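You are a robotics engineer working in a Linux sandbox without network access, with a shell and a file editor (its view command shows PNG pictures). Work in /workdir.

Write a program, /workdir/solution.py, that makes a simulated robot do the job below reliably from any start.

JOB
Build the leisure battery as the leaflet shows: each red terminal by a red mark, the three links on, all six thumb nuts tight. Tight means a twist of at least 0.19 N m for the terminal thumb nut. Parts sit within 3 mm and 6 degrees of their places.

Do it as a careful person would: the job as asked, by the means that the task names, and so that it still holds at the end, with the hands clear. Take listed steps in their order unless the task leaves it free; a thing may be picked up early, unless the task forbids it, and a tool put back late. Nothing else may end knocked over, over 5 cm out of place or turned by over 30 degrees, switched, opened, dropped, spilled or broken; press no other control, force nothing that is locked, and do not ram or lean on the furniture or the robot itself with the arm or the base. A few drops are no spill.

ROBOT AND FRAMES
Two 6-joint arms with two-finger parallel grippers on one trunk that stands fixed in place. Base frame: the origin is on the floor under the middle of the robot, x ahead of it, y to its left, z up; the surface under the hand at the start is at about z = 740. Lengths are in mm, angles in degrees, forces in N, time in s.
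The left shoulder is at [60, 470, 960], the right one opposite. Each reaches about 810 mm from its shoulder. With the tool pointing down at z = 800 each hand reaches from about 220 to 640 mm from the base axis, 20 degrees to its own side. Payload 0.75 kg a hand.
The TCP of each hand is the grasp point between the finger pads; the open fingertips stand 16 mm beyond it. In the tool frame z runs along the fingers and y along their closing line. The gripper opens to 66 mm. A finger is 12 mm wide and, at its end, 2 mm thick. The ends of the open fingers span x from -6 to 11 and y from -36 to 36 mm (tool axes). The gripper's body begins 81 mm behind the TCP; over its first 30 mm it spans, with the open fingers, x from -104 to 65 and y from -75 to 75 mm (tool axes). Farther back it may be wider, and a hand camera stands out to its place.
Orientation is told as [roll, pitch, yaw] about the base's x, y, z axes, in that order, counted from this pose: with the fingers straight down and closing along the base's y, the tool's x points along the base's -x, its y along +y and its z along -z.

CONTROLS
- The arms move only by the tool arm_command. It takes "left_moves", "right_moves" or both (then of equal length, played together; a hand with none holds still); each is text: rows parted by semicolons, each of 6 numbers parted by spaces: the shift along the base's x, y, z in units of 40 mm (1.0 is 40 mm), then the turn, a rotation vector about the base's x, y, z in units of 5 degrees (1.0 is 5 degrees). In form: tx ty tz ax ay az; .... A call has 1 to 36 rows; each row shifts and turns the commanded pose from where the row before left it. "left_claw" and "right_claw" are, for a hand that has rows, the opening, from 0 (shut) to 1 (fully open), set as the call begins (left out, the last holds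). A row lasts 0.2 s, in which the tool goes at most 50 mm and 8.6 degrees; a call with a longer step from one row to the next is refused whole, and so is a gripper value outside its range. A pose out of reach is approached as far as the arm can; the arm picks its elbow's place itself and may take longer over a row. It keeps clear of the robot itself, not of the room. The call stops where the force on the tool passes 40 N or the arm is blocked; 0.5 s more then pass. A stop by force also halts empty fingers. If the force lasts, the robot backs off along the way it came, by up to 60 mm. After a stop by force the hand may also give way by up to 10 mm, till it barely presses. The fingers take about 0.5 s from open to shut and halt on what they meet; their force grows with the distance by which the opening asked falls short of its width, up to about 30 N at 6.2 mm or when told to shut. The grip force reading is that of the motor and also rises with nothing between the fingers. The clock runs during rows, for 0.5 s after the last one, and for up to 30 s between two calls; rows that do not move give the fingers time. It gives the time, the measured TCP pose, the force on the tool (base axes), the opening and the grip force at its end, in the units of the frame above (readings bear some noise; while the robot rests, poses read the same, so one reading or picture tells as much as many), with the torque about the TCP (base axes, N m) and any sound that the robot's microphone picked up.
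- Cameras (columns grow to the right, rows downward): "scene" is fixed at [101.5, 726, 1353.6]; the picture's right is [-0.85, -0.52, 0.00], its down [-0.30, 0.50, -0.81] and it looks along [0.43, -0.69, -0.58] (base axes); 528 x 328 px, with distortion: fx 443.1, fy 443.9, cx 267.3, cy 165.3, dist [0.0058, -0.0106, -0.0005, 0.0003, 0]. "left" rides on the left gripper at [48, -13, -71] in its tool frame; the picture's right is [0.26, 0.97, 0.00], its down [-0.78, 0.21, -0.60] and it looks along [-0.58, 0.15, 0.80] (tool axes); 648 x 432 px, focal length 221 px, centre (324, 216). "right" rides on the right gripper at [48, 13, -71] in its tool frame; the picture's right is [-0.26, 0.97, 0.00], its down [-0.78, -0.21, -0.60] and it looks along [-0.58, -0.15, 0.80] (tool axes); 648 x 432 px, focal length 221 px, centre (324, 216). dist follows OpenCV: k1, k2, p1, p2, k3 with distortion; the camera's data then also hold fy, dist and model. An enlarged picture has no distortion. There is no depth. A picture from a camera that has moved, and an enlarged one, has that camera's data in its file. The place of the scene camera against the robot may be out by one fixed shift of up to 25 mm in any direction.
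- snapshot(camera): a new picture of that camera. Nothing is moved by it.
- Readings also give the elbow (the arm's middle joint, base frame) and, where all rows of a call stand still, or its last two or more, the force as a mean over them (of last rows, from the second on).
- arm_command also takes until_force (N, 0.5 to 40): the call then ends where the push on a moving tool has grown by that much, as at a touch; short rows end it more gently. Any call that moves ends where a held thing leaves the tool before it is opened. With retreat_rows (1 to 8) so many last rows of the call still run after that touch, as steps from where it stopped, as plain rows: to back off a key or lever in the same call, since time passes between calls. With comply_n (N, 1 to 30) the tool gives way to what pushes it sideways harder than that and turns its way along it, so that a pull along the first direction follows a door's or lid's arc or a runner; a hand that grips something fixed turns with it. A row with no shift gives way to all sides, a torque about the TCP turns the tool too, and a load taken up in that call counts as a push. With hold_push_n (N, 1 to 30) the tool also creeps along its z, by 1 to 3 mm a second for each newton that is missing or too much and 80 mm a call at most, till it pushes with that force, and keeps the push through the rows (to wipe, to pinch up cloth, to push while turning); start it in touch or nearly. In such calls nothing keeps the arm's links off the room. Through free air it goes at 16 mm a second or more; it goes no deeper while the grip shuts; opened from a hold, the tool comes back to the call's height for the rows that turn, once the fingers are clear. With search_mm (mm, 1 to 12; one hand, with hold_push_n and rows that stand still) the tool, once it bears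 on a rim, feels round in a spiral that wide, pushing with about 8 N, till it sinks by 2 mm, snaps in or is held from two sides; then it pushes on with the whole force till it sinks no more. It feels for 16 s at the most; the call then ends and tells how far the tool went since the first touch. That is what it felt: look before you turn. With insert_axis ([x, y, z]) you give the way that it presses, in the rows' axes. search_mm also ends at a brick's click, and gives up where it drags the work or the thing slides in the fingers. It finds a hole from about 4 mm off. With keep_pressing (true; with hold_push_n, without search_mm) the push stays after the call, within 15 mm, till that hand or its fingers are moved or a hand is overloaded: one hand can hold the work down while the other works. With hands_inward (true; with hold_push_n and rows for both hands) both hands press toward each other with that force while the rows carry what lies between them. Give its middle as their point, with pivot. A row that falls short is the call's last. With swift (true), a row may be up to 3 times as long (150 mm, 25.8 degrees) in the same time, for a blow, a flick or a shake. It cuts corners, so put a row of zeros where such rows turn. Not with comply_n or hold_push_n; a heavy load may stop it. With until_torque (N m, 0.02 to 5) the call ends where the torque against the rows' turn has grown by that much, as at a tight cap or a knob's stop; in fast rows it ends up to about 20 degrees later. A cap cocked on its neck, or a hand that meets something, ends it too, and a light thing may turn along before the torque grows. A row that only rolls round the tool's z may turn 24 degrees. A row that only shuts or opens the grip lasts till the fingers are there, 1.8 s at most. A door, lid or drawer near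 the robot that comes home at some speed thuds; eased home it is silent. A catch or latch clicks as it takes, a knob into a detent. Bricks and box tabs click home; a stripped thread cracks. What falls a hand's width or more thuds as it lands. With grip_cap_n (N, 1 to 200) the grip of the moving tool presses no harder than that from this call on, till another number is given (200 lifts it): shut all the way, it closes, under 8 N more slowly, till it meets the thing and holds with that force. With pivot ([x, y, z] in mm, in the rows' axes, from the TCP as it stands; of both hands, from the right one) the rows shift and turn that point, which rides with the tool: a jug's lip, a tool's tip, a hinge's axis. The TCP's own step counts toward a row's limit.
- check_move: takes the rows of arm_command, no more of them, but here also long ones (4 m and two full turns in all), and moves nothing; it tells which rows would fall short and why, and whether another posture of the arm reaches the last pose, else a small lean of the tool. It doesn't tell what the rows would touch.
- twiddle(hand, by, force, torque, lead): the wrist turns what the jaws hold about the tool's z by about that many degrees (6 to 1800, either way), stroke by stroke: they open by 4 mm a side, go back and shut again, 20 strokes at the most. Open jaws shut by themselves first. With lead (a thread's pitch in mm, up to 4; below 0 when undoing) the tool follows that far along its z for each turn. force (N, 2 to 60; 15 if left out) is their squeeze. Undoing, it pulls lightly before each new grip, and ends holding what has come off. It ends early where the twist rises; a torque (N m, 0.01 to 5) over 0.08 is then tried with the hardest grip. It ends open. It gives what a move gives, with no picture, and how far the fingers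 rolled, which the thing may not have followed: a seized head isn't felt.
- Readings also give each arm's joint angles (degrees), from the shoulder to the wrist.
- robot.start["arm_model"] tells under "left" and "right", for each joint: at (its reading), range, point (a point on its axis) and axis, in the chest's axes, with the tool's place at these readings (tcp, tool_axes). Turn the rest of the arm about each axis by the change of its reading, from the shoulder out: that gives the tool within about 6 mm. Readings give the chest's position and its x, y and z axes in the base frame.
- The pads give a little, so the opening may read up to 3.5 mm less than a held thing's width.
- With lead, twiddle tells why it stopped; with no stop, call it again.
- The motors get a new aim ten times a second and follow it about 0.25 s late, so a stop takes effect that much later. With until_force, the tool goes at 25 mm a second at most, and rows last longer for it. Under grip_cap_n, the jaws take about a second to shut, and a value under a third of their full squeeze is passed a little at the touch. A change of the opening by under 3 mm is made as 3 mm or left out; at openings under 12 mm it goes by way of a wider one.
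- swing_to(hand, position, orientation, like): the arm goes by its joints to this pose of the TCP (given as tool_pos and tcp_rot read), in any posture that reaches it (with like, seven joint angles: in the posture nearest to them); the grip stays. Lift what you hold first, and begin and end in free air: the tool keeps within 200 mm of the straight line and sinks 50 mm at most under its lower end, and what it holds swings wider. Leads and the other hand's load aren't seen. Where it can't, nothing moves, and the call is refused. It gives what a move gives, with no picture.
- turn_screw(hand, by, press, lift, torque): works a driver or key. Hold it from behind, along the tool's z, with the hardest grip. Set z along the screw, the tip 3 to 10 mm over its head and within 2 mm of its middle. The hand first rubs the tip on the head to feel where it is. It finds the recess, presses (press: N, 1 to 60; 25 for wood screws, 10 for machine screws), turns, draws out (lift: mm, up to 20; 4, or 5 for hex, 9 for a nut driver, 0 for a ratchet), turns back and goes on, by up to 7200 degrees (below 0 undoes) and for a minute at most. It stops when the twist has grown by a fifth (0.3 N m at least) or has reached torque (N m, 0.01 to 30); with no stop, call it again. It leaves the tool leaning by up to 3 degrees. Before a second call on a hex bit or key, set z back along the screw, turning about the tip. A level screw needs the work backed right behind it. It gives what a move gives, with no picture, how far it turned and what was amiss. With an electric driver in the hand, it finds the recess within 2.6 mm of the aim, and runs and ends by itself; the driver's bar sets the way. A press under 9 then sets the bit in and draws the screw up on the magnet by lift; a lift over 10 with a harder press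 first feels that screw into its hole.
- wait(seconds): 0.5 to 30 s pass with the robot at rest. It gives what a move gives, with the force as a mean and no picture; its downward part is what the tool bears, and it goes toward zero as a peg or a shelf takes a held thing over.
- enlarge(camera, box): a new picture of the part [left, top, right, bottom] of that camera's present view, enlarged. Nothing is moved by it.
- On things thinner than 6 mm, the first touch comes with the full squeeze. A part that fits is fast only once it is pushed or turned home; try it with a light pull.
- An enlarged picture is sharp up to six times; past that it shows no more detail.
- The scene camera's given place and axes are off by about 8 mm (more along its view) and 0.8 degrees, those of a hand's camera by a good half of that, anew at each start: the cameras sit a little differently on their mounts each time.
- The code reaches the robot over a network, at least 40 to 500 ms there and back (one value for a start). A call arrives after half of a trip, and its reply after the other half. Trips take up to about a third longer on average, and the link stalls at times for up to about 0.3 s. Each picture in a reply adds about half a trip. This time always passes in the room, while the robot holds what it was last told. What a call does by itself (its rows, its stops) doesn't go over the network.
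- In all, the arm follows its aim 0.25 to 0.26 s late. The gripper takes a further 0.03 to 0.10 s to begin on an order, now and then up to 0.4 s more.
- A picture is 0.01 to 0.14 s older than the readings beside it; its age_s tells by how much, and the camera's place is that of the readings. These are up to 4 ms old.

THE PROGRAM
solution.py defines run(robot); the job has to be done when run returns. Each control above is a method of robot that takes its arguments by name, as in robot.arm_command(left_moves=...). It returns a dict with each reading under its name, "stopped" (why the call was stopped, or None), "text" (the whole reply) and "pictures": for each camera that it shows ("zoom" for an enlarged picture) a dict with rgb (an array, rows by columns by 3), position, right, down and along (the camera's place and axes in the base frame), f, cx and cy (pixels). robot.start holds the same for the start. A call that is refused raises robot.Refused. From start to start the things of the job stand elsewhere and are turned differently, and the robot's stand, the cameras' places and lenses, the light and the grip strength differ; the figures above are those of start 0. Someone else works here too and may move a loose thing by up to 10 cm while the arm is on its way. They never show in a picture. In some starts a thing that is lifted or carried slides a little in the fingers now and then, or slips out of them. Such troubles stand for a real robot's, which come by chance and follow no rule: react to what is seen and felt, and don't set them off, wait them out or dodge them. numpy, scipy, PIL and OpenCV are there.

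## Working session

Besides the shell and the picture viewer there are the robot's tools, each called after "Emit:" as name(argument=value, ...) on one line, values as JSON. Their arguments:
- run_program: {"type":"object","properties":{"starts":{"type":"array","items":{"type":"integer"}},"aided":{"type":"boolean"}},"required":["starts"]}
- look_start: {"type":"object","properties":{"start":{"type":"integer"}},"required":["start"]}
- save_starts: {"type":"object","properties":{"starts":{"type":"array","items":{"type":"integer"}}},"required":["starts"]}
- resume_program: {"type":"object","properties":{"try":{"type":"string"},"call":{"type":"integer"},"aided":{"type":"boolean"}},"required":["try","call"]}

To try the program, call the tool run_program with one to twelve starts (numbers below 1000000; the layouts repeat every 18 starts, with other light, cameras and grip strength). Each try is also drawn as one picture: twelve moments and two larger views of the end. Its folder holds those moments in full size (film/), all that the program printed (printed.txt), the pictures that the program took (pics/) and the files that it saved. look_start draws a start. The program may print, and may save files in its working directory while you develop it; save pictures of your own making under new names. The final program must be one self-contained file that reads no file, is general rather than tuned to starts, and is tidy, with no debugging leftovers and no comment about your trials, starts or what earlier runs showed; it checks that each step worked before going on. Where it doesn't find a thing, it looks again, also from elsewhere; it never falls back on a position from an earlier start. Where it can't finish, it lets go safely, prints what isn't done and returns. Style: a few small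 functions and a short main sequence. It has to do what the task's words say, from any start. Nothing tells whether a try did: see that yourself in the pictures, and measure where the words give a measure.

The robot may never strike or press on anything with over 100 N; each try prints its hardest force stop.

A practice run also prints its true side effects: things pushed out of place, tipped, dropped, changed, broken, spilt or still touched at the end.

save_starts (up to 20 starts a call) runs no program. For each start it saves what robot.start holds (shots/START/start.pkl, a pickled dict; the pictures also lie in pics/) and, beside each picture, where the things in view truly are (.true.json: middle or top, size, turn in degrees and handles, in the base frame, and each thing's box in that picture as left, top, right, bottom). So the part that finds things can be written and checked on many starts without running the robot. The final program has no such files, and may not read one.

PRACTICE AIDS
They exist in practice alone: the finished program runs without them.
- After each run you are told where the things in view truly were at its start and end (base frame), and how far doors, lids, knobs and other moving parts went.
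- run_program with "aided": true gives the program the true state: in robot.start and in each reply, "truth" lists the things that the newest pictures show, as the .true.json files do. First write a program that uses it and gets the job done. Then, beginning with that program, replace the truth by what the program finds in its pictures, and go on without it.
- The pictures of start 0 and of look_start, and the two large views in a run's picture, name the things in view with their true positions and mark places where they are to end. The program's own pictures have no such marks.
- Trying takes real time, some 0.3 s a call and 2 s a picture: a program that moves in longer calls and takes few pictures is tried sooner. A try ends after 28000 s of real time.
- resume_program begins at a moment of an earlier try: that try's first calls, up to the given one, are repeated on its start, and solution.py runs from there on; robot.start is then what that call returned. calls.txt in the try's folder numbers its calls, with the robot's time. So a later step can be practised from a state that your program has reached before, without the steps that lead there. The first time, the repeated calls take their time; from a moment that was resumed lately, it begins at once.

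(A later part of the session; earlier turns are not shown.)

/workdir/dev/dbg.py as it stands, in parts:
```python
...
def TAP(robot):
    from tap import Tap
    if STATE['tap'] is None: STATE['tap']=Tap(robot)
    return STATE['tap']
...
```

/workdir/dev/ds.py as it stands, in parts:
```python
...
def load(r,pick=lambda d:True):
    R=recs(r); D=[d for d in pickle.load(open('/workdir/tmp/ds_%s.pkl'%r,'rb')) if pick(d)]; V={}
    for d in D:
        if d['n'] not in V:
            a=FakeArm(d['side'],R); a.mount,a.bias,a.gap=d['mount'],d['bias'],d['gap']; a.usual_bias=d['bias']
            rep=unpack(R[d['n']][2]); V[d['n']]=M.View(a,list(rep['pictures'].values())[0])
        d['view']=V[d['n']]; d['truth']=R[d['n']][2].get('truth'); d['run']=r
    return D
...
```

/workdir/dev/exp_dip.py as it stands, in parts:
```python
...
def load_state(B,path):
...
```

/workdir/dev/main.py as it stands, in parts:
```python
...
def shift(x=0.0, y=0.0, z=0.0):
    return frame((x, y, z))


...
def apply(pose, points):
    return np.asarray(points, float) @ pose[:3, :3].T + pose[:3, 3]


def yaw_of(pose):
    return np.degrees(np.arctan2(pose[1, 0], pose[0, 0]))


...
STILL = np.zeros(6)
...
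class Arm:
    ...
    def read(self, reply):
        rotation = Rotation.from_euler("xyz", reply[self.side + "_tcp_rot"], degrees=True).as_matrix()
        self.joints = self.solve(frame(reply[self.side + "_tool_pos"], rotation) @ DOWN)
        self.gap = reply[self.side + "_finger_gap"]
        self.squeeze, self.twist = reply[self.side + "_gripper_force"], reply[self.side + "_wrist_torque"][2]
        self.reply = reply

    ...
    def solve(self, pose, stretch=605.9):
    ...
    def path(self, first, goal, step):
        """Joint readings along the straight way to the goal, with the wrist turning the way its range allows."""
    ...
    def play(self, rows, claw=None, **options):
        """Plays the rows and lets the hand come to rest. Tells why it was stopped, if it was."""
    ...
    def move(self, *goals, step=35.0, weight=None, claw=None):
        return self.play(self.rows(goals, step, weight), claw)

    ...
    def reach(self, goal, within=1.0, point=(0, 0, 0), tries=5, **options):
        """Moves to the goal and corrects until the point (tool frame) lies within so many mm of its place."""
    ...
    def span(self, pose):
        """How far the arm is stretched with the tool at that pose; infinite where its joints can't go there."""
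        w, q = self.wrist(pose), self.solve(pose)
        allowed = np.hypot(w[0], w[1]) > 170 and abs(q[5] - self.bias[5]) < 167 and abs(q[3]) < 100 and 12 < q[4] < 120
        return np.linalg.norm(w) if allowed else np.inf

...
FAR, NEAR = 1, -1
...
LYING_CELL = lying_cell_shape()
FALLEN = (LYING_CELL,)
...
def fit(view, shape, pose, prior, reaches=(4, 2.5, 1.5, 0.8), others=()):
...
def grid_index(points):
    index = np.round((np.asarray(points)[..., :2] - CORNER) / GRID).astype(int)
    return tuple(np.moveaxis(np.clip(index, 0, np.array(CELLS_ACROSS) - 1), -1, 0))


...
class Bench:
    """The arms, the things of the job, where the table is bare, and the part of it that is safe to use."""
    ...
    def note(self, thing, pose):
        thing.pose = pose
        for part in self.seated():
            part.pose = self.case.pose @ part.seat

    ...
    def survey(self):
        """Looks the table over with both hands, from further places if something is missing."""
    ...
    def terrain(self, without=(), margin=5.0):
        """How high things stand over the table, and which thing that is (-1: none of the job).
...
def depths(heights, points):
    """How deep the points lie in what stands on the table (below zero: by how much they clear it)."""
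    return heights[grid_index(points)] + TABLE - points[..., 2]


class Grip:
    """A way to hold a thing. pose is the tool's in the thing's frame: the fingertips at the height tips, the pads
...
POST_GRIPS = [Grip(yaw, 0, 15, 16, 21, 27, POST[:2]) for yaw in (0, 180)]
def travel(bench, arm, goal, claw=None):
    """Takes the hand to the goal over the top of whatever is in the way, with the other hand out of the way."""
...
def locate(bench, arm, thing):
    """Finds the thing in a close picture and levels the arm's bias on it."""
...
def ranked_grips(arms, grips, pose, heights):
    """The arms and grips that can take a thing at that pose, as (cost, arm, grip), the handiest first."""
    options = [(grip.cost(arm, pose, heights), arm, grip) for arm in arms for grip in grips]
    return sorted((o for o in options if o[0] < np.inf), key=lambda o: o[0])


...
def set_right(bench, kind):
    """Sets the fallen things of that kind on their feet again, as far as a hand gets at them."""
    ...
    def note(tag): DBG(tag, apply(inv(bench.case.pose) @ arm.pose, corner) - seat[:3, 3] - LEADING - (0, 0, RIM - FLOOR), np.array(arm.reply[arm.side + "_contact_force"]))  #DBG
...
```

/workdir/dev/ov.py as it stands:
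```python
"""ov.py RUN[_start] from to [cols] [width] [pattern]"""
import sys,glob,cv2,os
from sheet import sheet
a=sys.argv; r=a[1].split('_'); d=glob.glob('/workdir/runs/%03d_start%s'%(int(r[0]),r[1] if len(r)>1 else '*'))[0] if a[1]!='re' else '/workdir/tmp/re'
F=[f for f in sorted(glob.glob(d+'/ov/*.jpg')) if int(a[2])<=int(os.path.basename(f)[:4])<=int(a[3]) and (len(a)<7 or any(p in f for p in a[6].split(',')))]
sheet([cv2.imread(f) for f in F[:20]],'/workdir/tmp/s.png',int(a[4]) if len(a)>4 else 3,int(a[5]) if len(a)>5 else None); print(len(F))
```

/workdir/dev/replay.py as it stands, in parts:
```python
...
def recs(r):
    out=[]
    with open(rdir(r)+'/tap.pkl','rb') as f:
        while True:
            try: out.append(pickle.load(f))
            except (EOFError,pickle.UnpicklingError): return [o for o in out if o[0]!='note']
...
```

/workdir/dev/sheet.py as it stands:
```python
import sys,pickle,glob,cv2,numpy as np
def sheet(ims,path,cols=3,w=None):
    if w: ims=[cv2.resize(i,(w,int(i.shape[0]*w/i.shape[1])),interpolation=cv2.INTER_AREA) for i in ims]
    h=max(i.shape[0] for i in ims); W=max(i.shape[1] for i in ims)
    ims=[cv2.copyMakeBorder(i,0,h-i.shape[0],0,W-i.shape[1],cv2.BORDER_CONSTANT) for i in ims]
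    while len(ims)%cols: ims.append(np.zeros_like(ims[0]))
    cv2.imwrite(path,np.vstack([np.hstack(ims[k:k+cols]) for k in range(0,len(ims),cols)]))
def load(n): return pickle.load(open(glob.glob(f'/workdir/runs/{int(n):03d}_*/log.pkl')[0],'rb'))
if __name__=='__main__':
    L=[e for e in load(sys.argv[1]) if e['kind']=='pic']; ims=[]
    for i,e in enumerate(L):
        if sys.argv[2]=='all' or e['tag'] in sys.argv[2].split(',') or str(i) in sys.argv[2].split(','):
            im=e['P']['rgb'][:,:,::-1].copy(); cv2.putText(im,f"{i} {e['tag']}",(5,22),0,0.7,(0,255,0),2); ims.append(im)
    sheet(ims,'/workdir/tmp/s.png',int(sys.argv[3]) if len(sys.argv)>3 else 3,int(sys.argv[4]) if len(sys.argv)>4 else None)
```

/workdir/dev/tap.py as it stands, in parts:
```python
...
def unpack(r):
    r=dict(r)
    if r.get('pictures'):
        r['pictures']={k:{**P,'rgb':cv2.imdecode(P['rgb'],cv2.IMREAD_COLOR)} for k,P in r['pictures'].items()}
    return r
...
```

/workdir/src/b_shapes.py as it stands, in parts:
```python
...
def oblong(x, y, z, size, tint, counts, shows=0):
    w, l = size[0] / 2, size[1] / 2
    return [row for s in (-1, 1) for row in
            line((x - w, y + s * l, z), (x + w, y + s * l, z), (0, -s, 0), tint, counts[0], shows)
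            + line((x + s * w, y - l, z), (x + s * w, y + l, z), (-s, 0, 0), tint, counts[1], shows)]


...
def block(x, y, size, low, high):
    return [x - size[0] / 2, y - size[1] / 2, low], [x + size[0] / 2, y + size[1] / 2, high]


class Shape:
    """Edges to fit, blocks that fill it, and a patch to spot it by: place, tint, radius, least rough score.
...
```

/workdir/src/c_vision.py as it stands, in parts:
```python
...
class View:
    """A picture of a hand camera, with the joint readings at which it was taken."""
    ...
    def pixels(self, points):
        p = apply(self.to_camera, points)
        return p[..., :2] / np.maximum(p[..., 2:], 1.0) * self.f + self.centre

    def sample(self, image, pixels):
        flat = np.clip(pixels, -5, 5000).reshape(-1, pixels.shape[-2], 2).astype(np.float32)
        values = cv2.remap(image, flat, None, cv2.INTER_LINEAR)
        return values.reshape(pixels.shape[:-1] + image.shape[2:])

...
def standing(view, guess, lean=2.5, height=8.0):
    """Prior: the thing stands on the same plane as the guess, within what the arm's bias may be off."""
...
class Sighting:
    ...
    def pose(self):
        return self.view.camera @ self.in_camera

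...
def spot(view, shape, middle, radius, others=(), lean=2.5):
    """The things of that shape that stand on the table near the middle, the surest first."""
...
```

```bash
cd /workdir; cat dev/exp_dip.py; cat dev/mk.py; ls dev; cat solution.py; sed -n 110,120p runs/029_start4/calls.txt | cut -c1-200; grep -n "" runs/029_start4/dbg.txt | tail -30 | cut -c1-260
```

```text
import sys; sys.path[:0]=['/workdir/dev']
import main
from main import *
from dbg import DBG,TAP
import dbg
def load_state(B,path):
    import pickle
    BY={s.name:s for s in (CASE,*CELLS,LINK,NUT,*FALLEN)}
    S=pickle.load(open(path,'rb'))
    for a,d in zip(B.arms,S['arms']): a.__dict__.update(d)
    B.things=[]
    for name,pose,home,seat in S['things']:
        t=Thing(BY[name],pose); t.home,t.seat=home,seat; B.things.append(t)
    B.case=B.things[0]; B.bare,B.usable,B.surveys=S['bare'],S['usable'],S['surveys']
def trial(robot,state,n=10,noise=1.2):
    robot=TAP(robot); B=Bench(robot); load_state(B,state); arm=B.left; dbg.STATE['pics']=False
    shape,seat=STEPS[len(B.seated())]
    seat=fetch(B,shape,seat); cell=arm.load; rng=np.random.default_rng(1); out=[]
    travel(B,arm,over_bay(B,arm,seat,18,0,22))
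    for k in range(n):
        compare(B,arm,cell,seat)
        arm.reach(over_bay(B,arm,seat,0,-4,10,1),2,arm.hold[:3,3],step=10,tries=2)
        compare(B,arm,cell,seat)
        e=rng.normal(0,noise,2)*(k>1); DBG('NOISE',e); keep=B.case.pose; B.case.pose=keep@shift(*e)
        ok=dip(B,arm,seat); out.append(int(ok)); B.case.pose=keep
        arm.move(shift(z=15)@arm.pose,step=8)
        arm.reach(over_bay(B,arm,seat,3,0,16),4,step=8,tries=3)
    print(out)
import glob,sys
src="".join(open(f).read() for f in sorted(glob.glob('/workdir/src/[a-z]_*.py')))
open('/workdir/dev/main.py','w').write(src.replace("TABLE = 740.0","from dbg import DBG, TAP\nTABLE = 740.0",1))
open('/workdir/dev/final.py','w').write("".join(l for l in src.splitlines(True) if not l.rstrip().endswith('#DBG')))
__pycache__
calls.py
collect.py
data.py
dbg.py
dip.py
ds.py
ed.py
exp_dip.py
final.py
fit0.py
fit1.py
fit2.py
lay.py
lib.py
main.py
mk.py
mon.sh
ov.py
replay.py
sheet.py
snug.py
stub.py
t1.py
t10.py
t2.py
t3.py
t4.py
t5.py
t6.py
t7.py
t8.py
t9.py
tap.py
tcol.py
tfall.py
tly.py
tmap.py
tplan.py
tr.py
tsurvey.py
tsurvey2.py
vis.py
xp.py
import sys; sys.path[:0]=['/workdir/dev']
from exp_dip import *
def run(robot):
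    robot=TAP(robot); B=Bench(robot); load_state(B,'/workdir/runs/033_start7/ov/0142_state.pkl'); arm=B.right
    for lookouts in LOOKOUTS: B.look_round(arm,lookouts)
    for x,y in ((351,-200),(505,-258),(531,-214),(420,-140)):
        for yaw,h in ((0,815),(90,790),(-100,815)):
            arm.move(upright(x,y,yaw,h+20)@DOWN,claw=60); arm.reach(upright(x,y,yaw,h)@DOWN,3,tries=2)
            look(arm,np.array(list(product((x-35,x+35),(y-35,y+35),(740,765)))))
        arm.move(shift(z=40)@arm.pose)
    for t in robot.last['truth']: print(t)
    B.park(arm)
110 188.0 s enlarge
111 190.0 s arm_command
112 190.3 s snapshot
113 190.8 s enlarge
114 193.1 s arm_command
115 193.4 s snapshot
116 193.9 s enlarge
117 197.0 s arm_command
118 210.7 s arm_command
119 211.9 s arm_command
120 213.4 s arm_command
1:28 survey 1 16 case 432 89 -110; link cell 262 38 115; link cell 311 298 161; plus cell 514 354 68; minus cell 353 431 -45; nut 357 -268 10; nut 346 -77 -2; nut 393 -208 -2; nut 437 -271 -2; nut 528 -134 5; nut 269 -325 8; link 473 -110 74; link 411 -135 106
2:28 gather case left 2.70 4.80 [ 24. 120.] 0
3:30 reach left [-1.3 -0.8 -0.7] [ 0.2 -0.2  0.3] [ 0.   0.1 -0.3 -0.1 -0.   0.4]
4:31 locate case 0.98 181 [ 0.3 -0.1 -0.3] [0.2 0.1]
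5:32 reach left [ 0.6 -0.2 -0. ] [-0.1 -0.2 -0.4] [-0.1 -0.2  0.3  0.2 -0.3 -0.5]
6:33 locate case 0.97 155 [-0.2 -0.1  0.2] [0.  0.1]
7:34 reach left [-0.8  1.5  0.8] [-0.  -0.2 -0.2] [ 0.1  0.   0.2  0.1 -0.3 -0.1]
8:35 reach left [1.6 1.4 0.7] [-0.1  0.9  0.2] [ 0.2  0.3 -0.4 -0.3  1.   0.5]
9:36 reach left [-0.6 -0.2  2.3] [-0.2 -0.2  0.2] [-0.1  0.3 -0.   0.4 -0.4 -0.1]
10:37 grasp case 4.30 28.30 [-0.5 -0.6  1.9]
11:38 drag [-4.  -4.9 -1.4] 4.30 [ 4.9 -5.3 -0.5]
12:41 locate case 0.95 160 [ 0.6  1.2 -0.2] [ 0.2 -0.1]
13:41 fetch minus cell 1.85 [352.7 430.7]
14:43 reach left [1.1 1.8 3.1] [-0.8  0.8  0. ] [ 0.1  0.7 -0.1 -0.1  0.5  0.2]
15:44 locate minus cell 0.97 123 [3.1 0.5 0.1] [-0.3 -0.3]
16:45 reach left [-1.7 -0.6 -1.1] [ 0.3 -0.1  0.1] [ 0.2 -0.1 -0.1 -0.1 -0.1  0.4]
17:46 locate minus cell 0.97 115 [ 0.  -0.1 -0.3] [-0. -0.]
18:47 reach left [ 0.5  0.2 -0.1] [-0.1 -0.1  0.1] [-0.2 -0.1  0.1  0.2  0.  -0.2]
19:48 grasp minus cell 15.70 28.30 [0.5 0.2 0.3]
20:49 STOP left [363.6 429.2 871.1] stopped in row 3 (left hand): the held thing left the tool; the commanded pose is now the 
21:49 TROUBLE 13 the minus cell slipped out of the fingers
22:117 survey 2 40 case 451 204 -111; link cell 262 38 114; link cell 311 297 161; nut 528 -134 0; nut 357 -268 0; nut 346 -77 0; link 257 -86 15; plus cell 514 354 68; nut 393 -208 -0; nut 269 -324 3; link 474 -111 74; link 411 -134 106; nut 437 -272 -0; [-0.
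23:117 TROUBLE 13 no loose minus cell is to be seen
24:183 survey 3 40 case 451 204 -111; link cell 261 38 114; link cell 313 297 160; plus cell 514 354 68; nut 437 -271 0; nut 528 -134 -0; nut 346 -76 -0; nut 357 -269 0; link 412 -135 106; nut 269 -325 -0; link 473 -111 74; nut 394 -208 0; link 258 -86 16; [-0
25:183 TROUBLE 13 no loose minus cell is to be seen
26:249 survey 4 40 case 451 204 -111; link cell 261 39 114; link cell 311 297 161; nut 528 -134 0; plus cell 514 354 68; nut 437 -272 0; nut 393 -208 0; nut 357 -268 -0; link 411 -134 106; nut 269 -324 3; link 257 -86 15; nut 346 -75 0; link 473 -111 74; [-0.3
27:249 TROUBLE 13 no loose minus cell is to be seen
```

```bash
cd /workdir; python3 dev/mk.py; cat > solution.py <<'E'
import sys; sys.path[:0]=['/workdir/dev']
from exp_dip import *
def run(robot):
    robot=TAP(robot); B=Bench(robot); load_state(B,'/workdir/runs/029_start4/ov/0117_state.pkl')
    B.survey()
    for t in B.things:
        if t.shape in FALLEN:
            print(t.pose, [(c,a.side) for c,a,g in ranked_grips(B.arms, POST_GRIPS, t.pose, B.terrain([t],0)[0])])
    set_right(B,'cell')
E
```

```text
(no output)
```

Emit:
resume_program(try="029_start4", call=117, aided=true)

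```text
start 4: the program ran to its end; ended at 229 s after 28 calls; force stops 0; side effects: none; picture: runs/035_start4/film.png
truly, at the start (base frame, mm): cell case middle [429.0, 86.0, 764.0], turned -110.0 degrees; minus end cell middle [350.0, 428.0, 791.0], turned -45.0 degrees; link cell middle [258.0, 37.0, 789.0], turned 114.0 degrees; link cell middle [308.0, 295.0, 789.0], turned 160.0 degrees; plus end cell middle [511.0, 351.0, 791.0], turned 67.0 degrees; copper cell link middle [253.0, -87.0, 746.0], turned -165.0 degrees; copper cell link middle [406.0, -136.0, 746.0], turned -74.0 degrees; copper cell link middle [469.0, -113.0, 746.0], turned -106.0 degrees; terminal thumb nut middle [263.0, -326.0, 751.0], turned 103.0 degrees; terminal thumb nut middle [342.0, -78.0, 751.0], turned 75.0 degrees; terminal thumb nut middle [432.0, -273.0, 751.0], turned -113.0 degrees; terminal thumb nut middle [388.0, -210.0, 751.0], turned -66.0 degrees; terminal thumb nut middle [351.0, -270.0, 751.0], turned -120.0 degrees; terminal thumb nut middle [524.0, -137.0, 751.0], turned 23.0 degrees; large burner lid middle [330.0, -390.0, 747.0], turned -90.0 degrees; pan support middle [465.0, -440.0, 764.0], turned -95.0 degrees
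truly, at the end (base frame, mm): cell case middle [448.0, 202.0, 764.0], turned -111.0 degrees; minus end cell middle [397.0, 379.0, 760.0], turned 109.0 degrees; link cell middle [258.0, 37.0, 789.0], turned 114.0 degrees; link cell middle [308.0, 295.0, 789.0], turned 160.0 degrees; plus end cell middle [511.0, 351.0, 791.0], turned 67.0 degrees; copper cell link middle [253.0, -87.0, 746.0], turned -165.0 degrees; copper cell link middle [406.0, -136.0, 746.0], turned -74.0 degrees; copper cell link middle [469.0, -113.0, 746.0], turned -106.0 degrees; terminal thumb nut middle [263.0, -326.0, 751.0], turned 103.0 degrees; terminal thumb nut middle [342.0, -78.0, 751.0], turned 75.0 degrees; terminal thumb nut middle [432.0, -273.0, 751.0], turned -113.0 degrees; terminal thumb nut middle [388.0, -210.0, 751.0], turned -66.0 degrees; terminal thumb nut middle [351.0, -270.0, 751.0], turned -120.0 degrees; terminal thumb nut middle [524.0, -137.0, 751.0], turned 23.0 degrees; large burner lid middle [330.0, -390.0, 747.0], turned -90.0 degrees; small burner crown middle [316.0, -477.0, 750.0], turned -130.0 degrees
[[  0.6   0.8   0.  393.2]
 [ -0.8   0.6   0.  390.3]
 [  0.    0.    1.  740. ]
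 [  0.    0.    0.    1. ]] []
```

View /workdir/runs/035_start4/film.png

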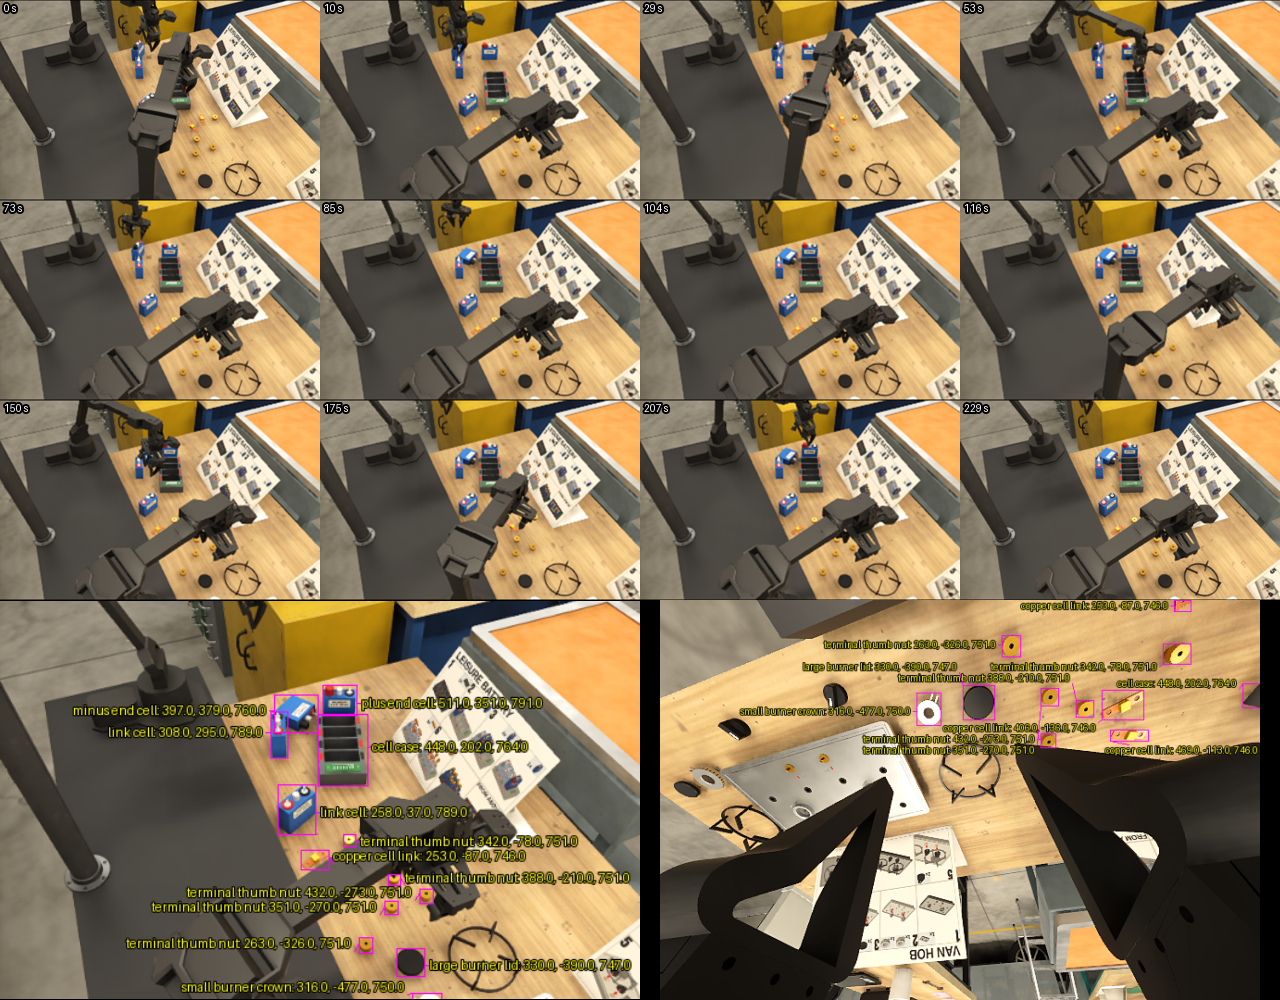

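```bash
cd /workdir; cat runs/035_start4/dbg.txt | cut -c1-500; ls runs/035_start4/ov; cat dev/dbg.py
```

```text
28 survey 3 16 case 451 204 -111; link cell 262 38 115; link cell 311 297 160; nut 437 -271 0; nut 529 -134 0; plus cell 514 354 68; nut 393 -208 -0; nut 346 -76 0; nut 357 -269 0; lying cell 393 390 -56; link 473 -111 74; nut 269 -325 -0; link 411 -135 106; link 258 -87 15; [-0.3  0.3 -0.5  1.6 -0.3  1.9] [ 1.3  0.6 -0.6 -2.9 -2.4 -2.4]
0028_map.jpg
0028_state.pkl
import numpy as np, cv2, os
np.set_printoptions(precision=1, suppress=True, linewidth=200)
STATE=dict(tap=None,n=0,f=None,dir='.',pics=True)
def fmt(a): return '%.2f'%a if isinstance(a,(float,np.floating)) else str(a)
def TAP(robot):
    from tap import Tap
    if STATE['tap'] is None: STATE['tap']=Tap(robot)
    return STATE['tap']
def draw_map(B,extra=None):
    from main import CORNER,GRID
    h,o=B.terrain(); im=np.zeros((*h.shape,3),np.uint8); im[:]=np.clip(h,0,255)[...,None]*np.array([.3,.3,.8])+40
    im[B.bare]=(150,190,210); im[B.usable]=(170,235,200); im[o>=0]=(200,100,0)
    if extra is not None: im[extra]=im[extra]//2+np.array([100,0,100],np.uint8)
    im=np.ascontiguousarray(im); c=(np.array([60,470])-CORNER)/GRID; cv2.circle(im,(int(c[1]),int(c[0])),int(515/GRID),(0,0,0),1)
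    return cv2.resize(im[::-1,::-1],None,fx=2,fy=2,interpolation=cv2.INTER_NEAREST)
def dump(B,path):
    import pickle
    pickle.dump(dict(arms=[{k:v for k,v in a.__dict__.items() if k in('mount','usual_bias','bias','slack','hold','weight')} for a in B.arms],things=[(t.shape.name,t.pose,t.home,t.seat) for t in B.things],bare=B.bare,usable=B.usable,surveys=B.surveys),open(path,'wb'))
def DBG(*a,view=None,items=(),others=(),bench=None,save=None):
    if STATE['tap'] is None: return
    if STATE['f'] is None: STATE['f']=open(STATE['dir']+'/dbg.txt','w'); os.makedirs(STATE['dir']+'/ov',exist_ok=True)
    n=STATE['tap'].n; s='%d '%n+' '.join(map(fmt,a)); STATE['f'].write(s+'\n'); STATE['f'].flush()
    if bench is not None: cv2.imwrite(STATE['dir']+'/ov/%04d_map.jpg'%n,draw_map(bench))
    if (save or bench) is not None: dump(save or bench,STATE['dir']+'/ov/%04d_state.pkl'%n)
    if view is not None and STATE['pics']:
        cv2.imwrite(STATE['dir']+'/ov/%04d_%s.jpg'%(n,a[0].split()[0]),paint(view,items,others=others,text=s[:64]))
def paint(v,items=(),k=1,others=(),mask=False,text=None):
    from main import seek_edges,apply
    im=np.clip(v.rgb[:,:,::-1]*255,0,255).astype(np.uint8)
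    if mask: im[v.clear==0]=im[v.clear==0]//2+np.array([60,0,60],np.uint8)
    im=cv2.resize(im,None,fx=k,fy=k,interpolation=cv2.INTER_CUBIC)
    for shape,pose,*lab in items:
        e=shape.edges[v.visible(shape,pose,list(others)+[(i[0],i[1]) for i in items if i[1] is not pose])]
        if not len(e): continue
        _,_,off,st=seek_edges(v,e,pose,1.8); U=v.pixels(apply(pose,e[:,:3]))
        for u,o,s in zip(U,off,st):
            cv2.circle(im,tuple(np.round(((u+0.5)*k-0.5)*4).astype(int).tolist()),6,(0,255,0) if abs(o)<1.8 and s>0.03 else (255,0,255),-1,cv2.LINE_AA,2)
        if lab: cv2.putText(im,lab[0],tuple((U.mean(0)*k+10).astype(int).tolist()),0,0.5,(255,0,0),1)
    if text: cv2.putText(im,text,(4,18),0,0.55,(0,0,0),3); cv2.putText(im,text,(4,18),0,0.55,(0,255,255),1)
    return im
```

```bash
cd /workdir/dev; cat > t11.py <<'E'
from exp_dip import *
import replay,pickle
class R: pass
r=R(); r.start=pickle.load(open('/workdir/shots/4/start.pkl','rb'))
B=Bench(r); load_state(B,'/workdir/runs/035_start4/ov/0028_state.pkl')
t=[t for t in B.things if t.shape in FALLEN][0]
h,o=B.terrain([t],0)
for g in POST_GRIPS:
    P=apply(t.pose,g.hand); d=depths(h,P); k=np.argsort(-d)[:5]
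    print(B.left.span(t.pose@g.pose),B.left.solve(t.pose@g.pose)); print(np.c_[P[k],d[k],o[grid_index(P[k])]])
E
python3 t11.py; cat replay.py
```

```text
385.78031717114993 [-19.   27.3  22.2  -0.   40.4  36.5]
[[472.1 350.5 811.   28.9   5. ]
 [488.5 349.6 841.   -1.1   5. ]
 [513.5 347.7 852.  -12.1   5. ]
 [524.1 332.3 852.  -12.1   5. ]
 [487.4 352.6 852.  -12.1   5. ]]
381.77591335267044 [ -18.5   26.8   23.2    0.    40.  -143. ]
[[468.8 355.4 811.   28.9   5. ]
 [481.2 360.3 841.   -1.1   5. ]
 [509.8 353.  852.  -12.1   5. ]
 [494.4 342.4 852.  -12.1   5. ]
 [499.2 368.5 852.  -12.1   5. ]]
"""offline replay of a tap.pkl: replay.py RUN[_start] -> runs solution.run on the recorded replies"""
import sys,glob,pickle,os,numpy as np
sys.path[:0]=['/workdir/dev','/workdir']
from tap import unpack
class End(BaseException): pass
class Refused(Exception): pass
def rdir(r):
    r=str(r).split('_'); return glob.glob('/workdir/runs/%03d_start%s'%(int(r[0]),r[1] if len(r)>1 else '*'))[0]
def recs(r):
    out=[]
    with open(rdir(r)+'/tap.pkl','rb') as f:
        while True:
            try: out.append(pickle.load(f))
            except (EOFError,pickle.UnpicklingError): return [o for o in out if o[0]!='note']
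class Replay:
    Refused=Refused
    def __init__(s,r,until=None):
        s.R=recs(r); s.start=unpack(s.R[0][2]); s.n=0; s.until=until or len(s.R)-1; s.last=s.start
    def note(s,**k): pass
    def __getattr__(s,name):
        def f(**k):
            if s.n>=s.until or s.R[s.n+1][0]!=name: raise End(s.n,name)
            s.n+=1; s.last=unpack(s.R[s.n][2]); return s.last
        return f
def setup(r,until=None,d='/workdir/tmp/re'):
    import dbg,shutil
    shutil.rmtree(d,ignore_errors=True); os.makedirs(d); dbg.STATE.update(dir=d,f=None)
    robot=dbg.STATE['tap']=Replay(r,until); return robot
```

```bash
cd /workdir; cat > solution.py <<'E'
import sys; sys.path[:0]=['/workdir/dev']
from exp_dip import *
def run(robot):
    robot=TAP(robot); B=Bench(robot); load_state(B,'/workdir/runs/035_start4/ov/0028_state.pkl')
    t=[t for t in B.things if t.shape in FALLEN][0]; arm=B.left
    g=Grip(90,0,39.4,0,50,5)
    travel(B,arm,shift(z=30)@t.pose@g.pose,claw=50)
    locate(B,arm,t); print(t.pose[:3,3],yaw_of(t.pose))
    for push,way in ((8,(-20,20,0)),(15,(-20,20,0)),(25,(20,0,0))):
        arm.reach(shift(z=2)@t.pose@g.pose,1.5,step=10)
        a=arm.pose
        rows=arm.rows([shift(*way)@arm.pose],4)
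        arm.play([STILL]*3+rows,hold_push_n=push)
        print(push,(arm.pose-a)[:3,3],arm.reply['left_contact_force'],arm.reply['text'][:200])
        arm.move(shift(z=30)@arm.pose)
        B.note(t,shift(*way)@t.pose)
        try: locate(B,arm,t)
        except Trouble as e: print(e)
        print(t.pose[:3,3],yaw_of(t.pose),[x for x in robot.last['truth'] if 'minus' in str(x)])
E
```

```text
(no output)
```

Emit:
resume_program(try="029_start4", call=117, aided=true)

```text
start 4: the program ran to its end; ended at 223 s after 16 calls; force stops 0; side effects: none; picture: runs/036_start4/film.png
truly, at the start (base frame, mm): cell case middle [429.0, 86.0, 764.0], turned -110.0 degrees; minus end cell middle [350.0, 428.0, 791.0], turned -45.0 degrees; link cell middle [258.0, 37.0, 789.0], turned 114.0 degrees; link cell middle [308.0, 295.0, 789.0], turned 160.0 degrees; plus end cell middle [511.0, 351.0, 791.0], turned 67.0 degrees; copper cell link middle [253.0, -87.0, 746.0], turned -165.0 degrees; copper cell link middle [406.0, -136.0, 746.0], turned -74.0 degrees; copper cell link middle [469.0, -113.0, 746.0], turned -106.0 degrees; terminal thumb nut middle [263.0, -326.0, 751.0], turned 103.0 degrees; terminal thumb nut middle [342.0, -78.0, 751.0], turned 75.0 degrees; terminal thumb nut middle [432.0, -273.0, 751.0], turned -113.0 degrees; terminal thumb nut middle [388.0, -210.0, 751.0], turned -66.0 degrees; terminal thumb nut middle [351.0, -270.0, 751.0], turned -120.0 degrees; terminal thumb nut middle [524.0, -137.0, 751.0], turned 23.0 degrees; large burner lid middle [330.0, -390.0, 747.0], turned -90.0 degrees; pan support middle [465.0, -440.0, 764.0], turned -95.0 degrees
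truly, at the end (base frame, mm): cell case middle [448.0, 202.0, 764.0], turned -111.0 degrees; minus end cell middle [409.0, 395.0, 760.0], turned 110.0 degrees; link cell middle [258.0, 37.0, 789.0], turned 114.0 degrees; link cell middle [308.0, 295.0, 789.0], turned 160.0 degrees; plus end cell middle [511.0, 351.0, 791.0], turned 67.0 degrees; copper cell link middle [253.0, -87.0, 746.0], turned -165.0 degrees; copper cell link middle [406.0, -136.0, 746.0], turned -74.0 degrees; copper cell link middle [469.0, -113.0, 746.0], turned -106.0 degrees; terminal thumb nut middle [263.0, -326.0, 751.0], turned 103.0 degrees; terminal thumb nut middle [342.0, -78.0, 751.0], turned 75.0 degrees; terminal thumb nut middle [432.0, -273.0, 751.0], turned -113.0 degrees; terminal thumb nut middle [388.0, -210.0, 751.0], turned -66.0 degrees; terminal thumb nut middle [351.0, -270.0, 751.0], turned -120.0 degrees; terminal thumb nut middle [524.0, -137.0, 751.0], turned 23.0 degrees; large burner lid middle [330.0, -390.0, 747.0], turned -90.0 degrees; small burner crown middle [316.0, -477.0, 750.0], turned -130.0 degrees
[407.3 390.8 740. ] -55.187254150713436
8 [-10.9  11.4  -1. ] [6.8, -3.9, 10.7] t: 207.8
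left_tool_pos: [385.3, 402.1, 796.6]
left_tcp_rot: [-1.1, 1.7, 38.7]
left_contact_force: [6.8, -3.9, 10.7]
left_wrist_torque: [0.23, 0.25, -0.02]
left_finger_gap: 49.1
left_gripper_force: 0.1
[402.8 398.7 740. ] -54.74595877729765 [{'name': 'minus end cell', 'centre': [391.0, 388.0, 760.0], 'size': [40.0, 90.0, 102.0], 'yaw': 109.0, 'tilt': 90, 'foot_top_z': [740.0, 780.0]}]
15 [-7.8 10.9 -0.3] [6.3, -4.5, 15.8] t: 214.4
left_tool_pos: [381.8, 409.9, 796.4]
left_tcp_rot: [-0.9, 1.3, 38.5]
left_contact_force: [6.3, -4.5, 15.8]
left_wrist_torque: [0.26, 0.34, 0.03]
left_finger_gap: 48.9
left_gripper_force: 0.1

[395.5 408.8 740. ] -53.25501325179944 [{'name': 'minus end cell', 'centre': [384.0, 400.0, 760.0], 'size': [40.0, 90.0, 102.0], 'yaw': 110.0, 'tilt': 90, 'foot_top_z': [740.0, 780.0]}]
25 [25.1 -4.4 -0.7] [-12.3, 0.7, 27.8] t: 220.8
left_tool_pos: [405.6, 405.7, 796.3]
left_tcp_rot: [0.7, 2.6, 39.6]
left_contact_force: [-12.3, 0.7, 27.8]
left_wrist_torque: [-0.57, -0.44, -0.12]
left_finger_gap: 48.9
left_gripper_force: 0
[419.7 404.4 740. ] -53.01352919124024 [{'name': 'minus end cell', 'centre': [409.0, 395.0, 760.0], 'size': [40.0, 90.0, 102.0], 'yaw': 110.0, 'tilt': 90, 'foot_top_z': [740.0, 780.0]}]
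```

```bash
cd /workdir; cat runs/036_start4/dbg.txt | cut -c1-200; python3 dev/ov.py 36_4 0 100 2 648
```

```text
2 reach left [-0.6 -1.1 -1.8] [ 0.3  0.1 -0.2] [ 0.1 -0.1 -0.3 -0.4  0.3  0.2]
3 locate lying cell 0.80 71 [ 0.4 -1.6  0.2] [2.6 0.5]
4 reach left [0.7 1.5 0.3] [-0.1 -0.  -0. ] [ 0.1 -0.1  0.3  0.1 -0.2 -0. ]
5 reach left [-0.8  0.4 -0. ] [-0.2  0.2 -0. ] [ 0.2  0.1 -0.3 -0.   0.4  0.1]
8 locate lying cell 0.83 66 [ 12.5 -10.    0.5] [ 0.5 -0.4]
9 reach left [-0.1 -0.4  1.1] [-0.1 -0.   0.1] [-0.1  0.2 -0.1  0.1 -0.1 -0.1]
12 locate lying cell 0.85 66 [11.8 -8.4 -0. ] [ 0.1 -0.3]
13 reach left [0.9 0.4 0.9] [0.  0.2 0.2] [ 0.   0.1  0.1 -0.3 -0.1  0.4]
16 locate lying cell 0.84 69 [ 4.8 -5.   0. ] [-0.2  0.1]
4
```

View /workdir/tmp/s.png

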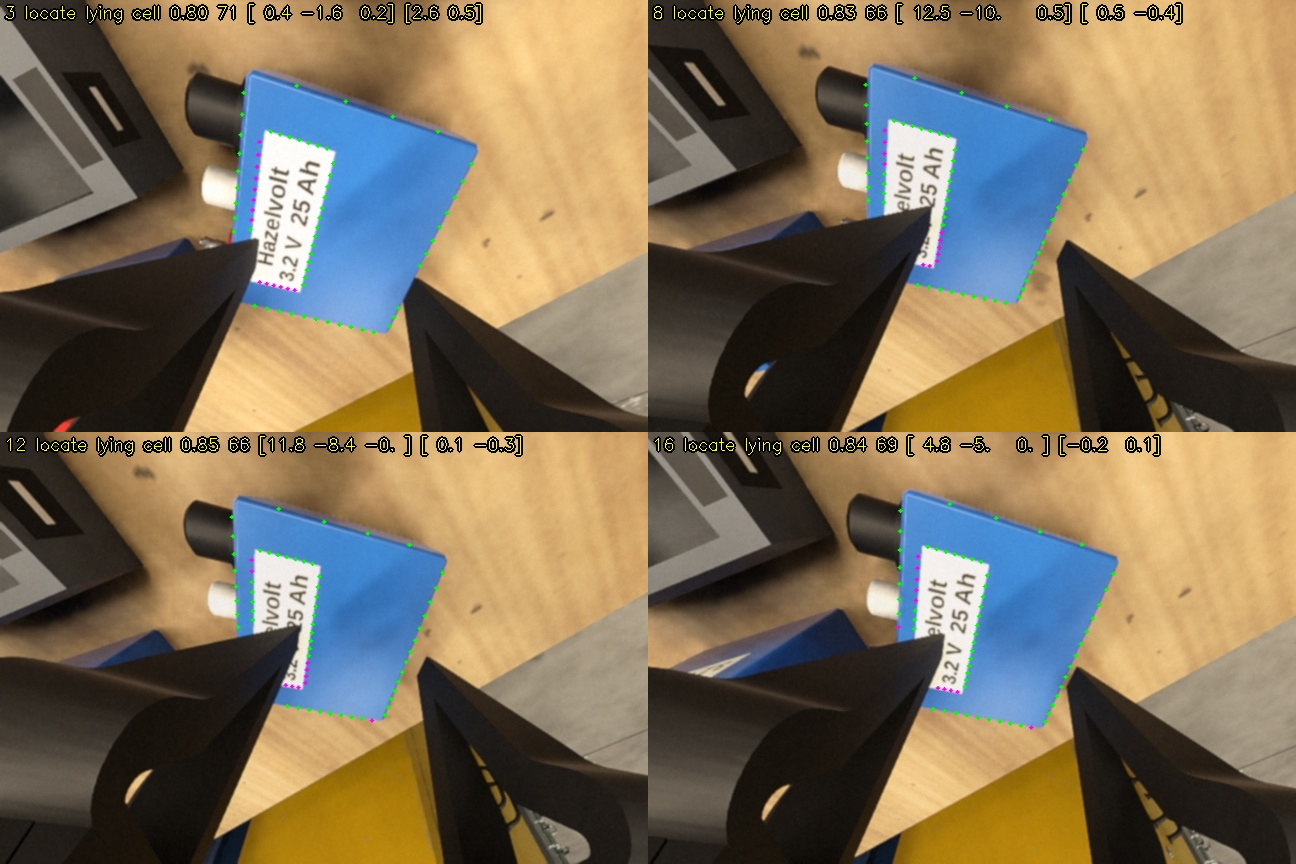

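```bash
cd /workdir/dev; cat tly.py | head -40; cat > t12.py <<'E'
from exp_dip import *
import replay,pickle
R=replay.recs('36_4')
class Rb: pass
r=Rb(); r.start=replay.unpack(R[0][2])
B=Bench(r); load_state(B,'/workdir/runs/035_start4/ov/0028_state.pkl'); arm=B.left
t=[t for t in B.things if t.shape in FALLEN][0]
ims=[]
for n in (3,8,12,16):
    rep=replay.unpack(R[n][2]); arm.read(replay.unpack(R[n-1][2])); v=View(arm,rep['pictures']['zoom'])
    tr=[x for x in rep['truth'] if 'minus' in x['name']][0]
    best=spot(v,LYING_CELL,(395,395),40)[0]; pose=best.footing
    lab=Shape('x',oblong(0,0,39.4,(77.6,89.7),'blue',(14,14),FAR),[block(0,0,(77.6,89.7),0,39.4)])
    pose=fit(v,lab,pose,standing(v,pose,0.05,0.3),(4,2,1,0.7))
    print(pose[:3,3],yaw_of(pose),tr['centre'])
    g=np.mgrid[-50:70:0.2,-55:55:0.2].reshape(2,-1).T
    im=v.sample(v.rgb,v.pixels(apply(pose,np.c_[g,np.full(len(g),39.6)])).reshape(600,550,2))
    ims.append(im)
    red=im[...,0]
    prof=red[:,275-100:275-40].mean(1) if 1 else 0
    d=np.diff(red[:,150:400].mean(1)); print('x',[round(-50+0.2*(k+.5),1) for k in (250+np.argmax(d[250:310]),380+np.argmin(d[380:430]))])
    d=np.diff(red[295:310].mean(0)); print('y',[round(-55+0.2*(k+.5),1) for k in (90+np.argmax(d[90:150]),400+np.argmin(d[400:460]))])
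cv2.imwrite('/workdir/tmp/s.png',np.hstack(ims[:3])[...,::-1]*255)
E
python3 t12.py
```

```text
import sys; sys.path[:0]=['/workdir/dev']
from ds import *
from main import *
from tsurvey2 import surveys,load_state
from sheet import sheet
import dbg
np.set_printoptions(precision=1,suppress=True,linewidth=200)
R,S=surveys('29_4'); ns=S[1]
class Rb: start=R[0][2]
B=Bench(Rb); load_state(B,rdir('29_4')+'/ov/0117_state.pkl'); ims=[]
body=oblong(0,0,39.3,(77.5,89.7),"blue",(14,16),FAR)+oblong(0,0,0.5,(77.5,89.7),"blue",(14,16),NEAR)
blocks=[block(0,0,(77.5,89.7),0.5,39.3)]
L=Shape("lying cell",body,blocks,((0,0,39.6),"blue",35,0.08))
others=[(t.shape,t.pose) for t in B.things]
for n in ns:
    side=R[n][1]['camera']; arm=getattr(B,side); arm.gap=66
    v=View(arm,unpack(R[n+1][2])['pictures']['zoom']); g=upright(390,386,-60)
    if match(v,L,g,others)[1]<40: continue
    s=max((track(v,L,upright(x,y,yaw),others) for yaw in (-65,-50,-35) for x in (385,400) for y in (380,395)),key=lambda s:s.share); p=s.pose
    print(n,side,'%.2f'%s.share,s.count,p[:3,3],yaw_of(p),lean_of(p),seeds(v,L,(392,386),40))
    P=np.mgrid[-50:70:0.25,-55:55:0.25,39.6:40].reshape(3,-1).T; im=v.sample(v.rgb,v.pixels(apply(p,P)).reshape(480,440,2))
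    w=(im.min(2)>0.55); w[:40+20]=0; w[350:]=0; w[:,:50]=0; w[:,-50:]=0
    rr=np.where(w.sum(1)>100)[0]; cc=np.where(w.sum(0)>30)[0]
    if len(rr): print('   label',rr[[0,-1]]*0.25-50,cc[[0,-1]]*0.25-55)
    ims.append(dbg.paint(v,[(L,p)],others=others))
sheet(ims[:2],'/workdir/tmp/s.png',2,640)
[393.8 388.2 740.3] -55.6025437146634 [397.0, 379.0, 760.0]
x [np.float64(7.5), np.float64(31.9)]
y [np.float64(-28.3), np.float64(31.9)]
[387.6 397.8 740.2] -54.427359791924225 [391.0, 388.0, 760.0]
x [np.float64(7.9), np.float64(32.3)]
y [np.float64(-28.3), np.float64(31.9)]
[379.7 408.9 740.3] -53.26390833352579 [384.0, 400.0, 760.0]
x [np.float64(7.9), np.float64(32.1)]
y [np.float64(-28.1), np.float64(31.9)]
[404.6 404.5 740.2] -53.54212130403585 [409.0, 395.0, 760.0]
x [np.float64(7.9), np.float64(32.1)]
y [np.float64(-28.3), np.float64(32.1)][ WARN:0@1.123] global loadsave.cpp:1063 imwrite_ Unsupported depth image for selected encoder is fallbacked to CV_8U.
```

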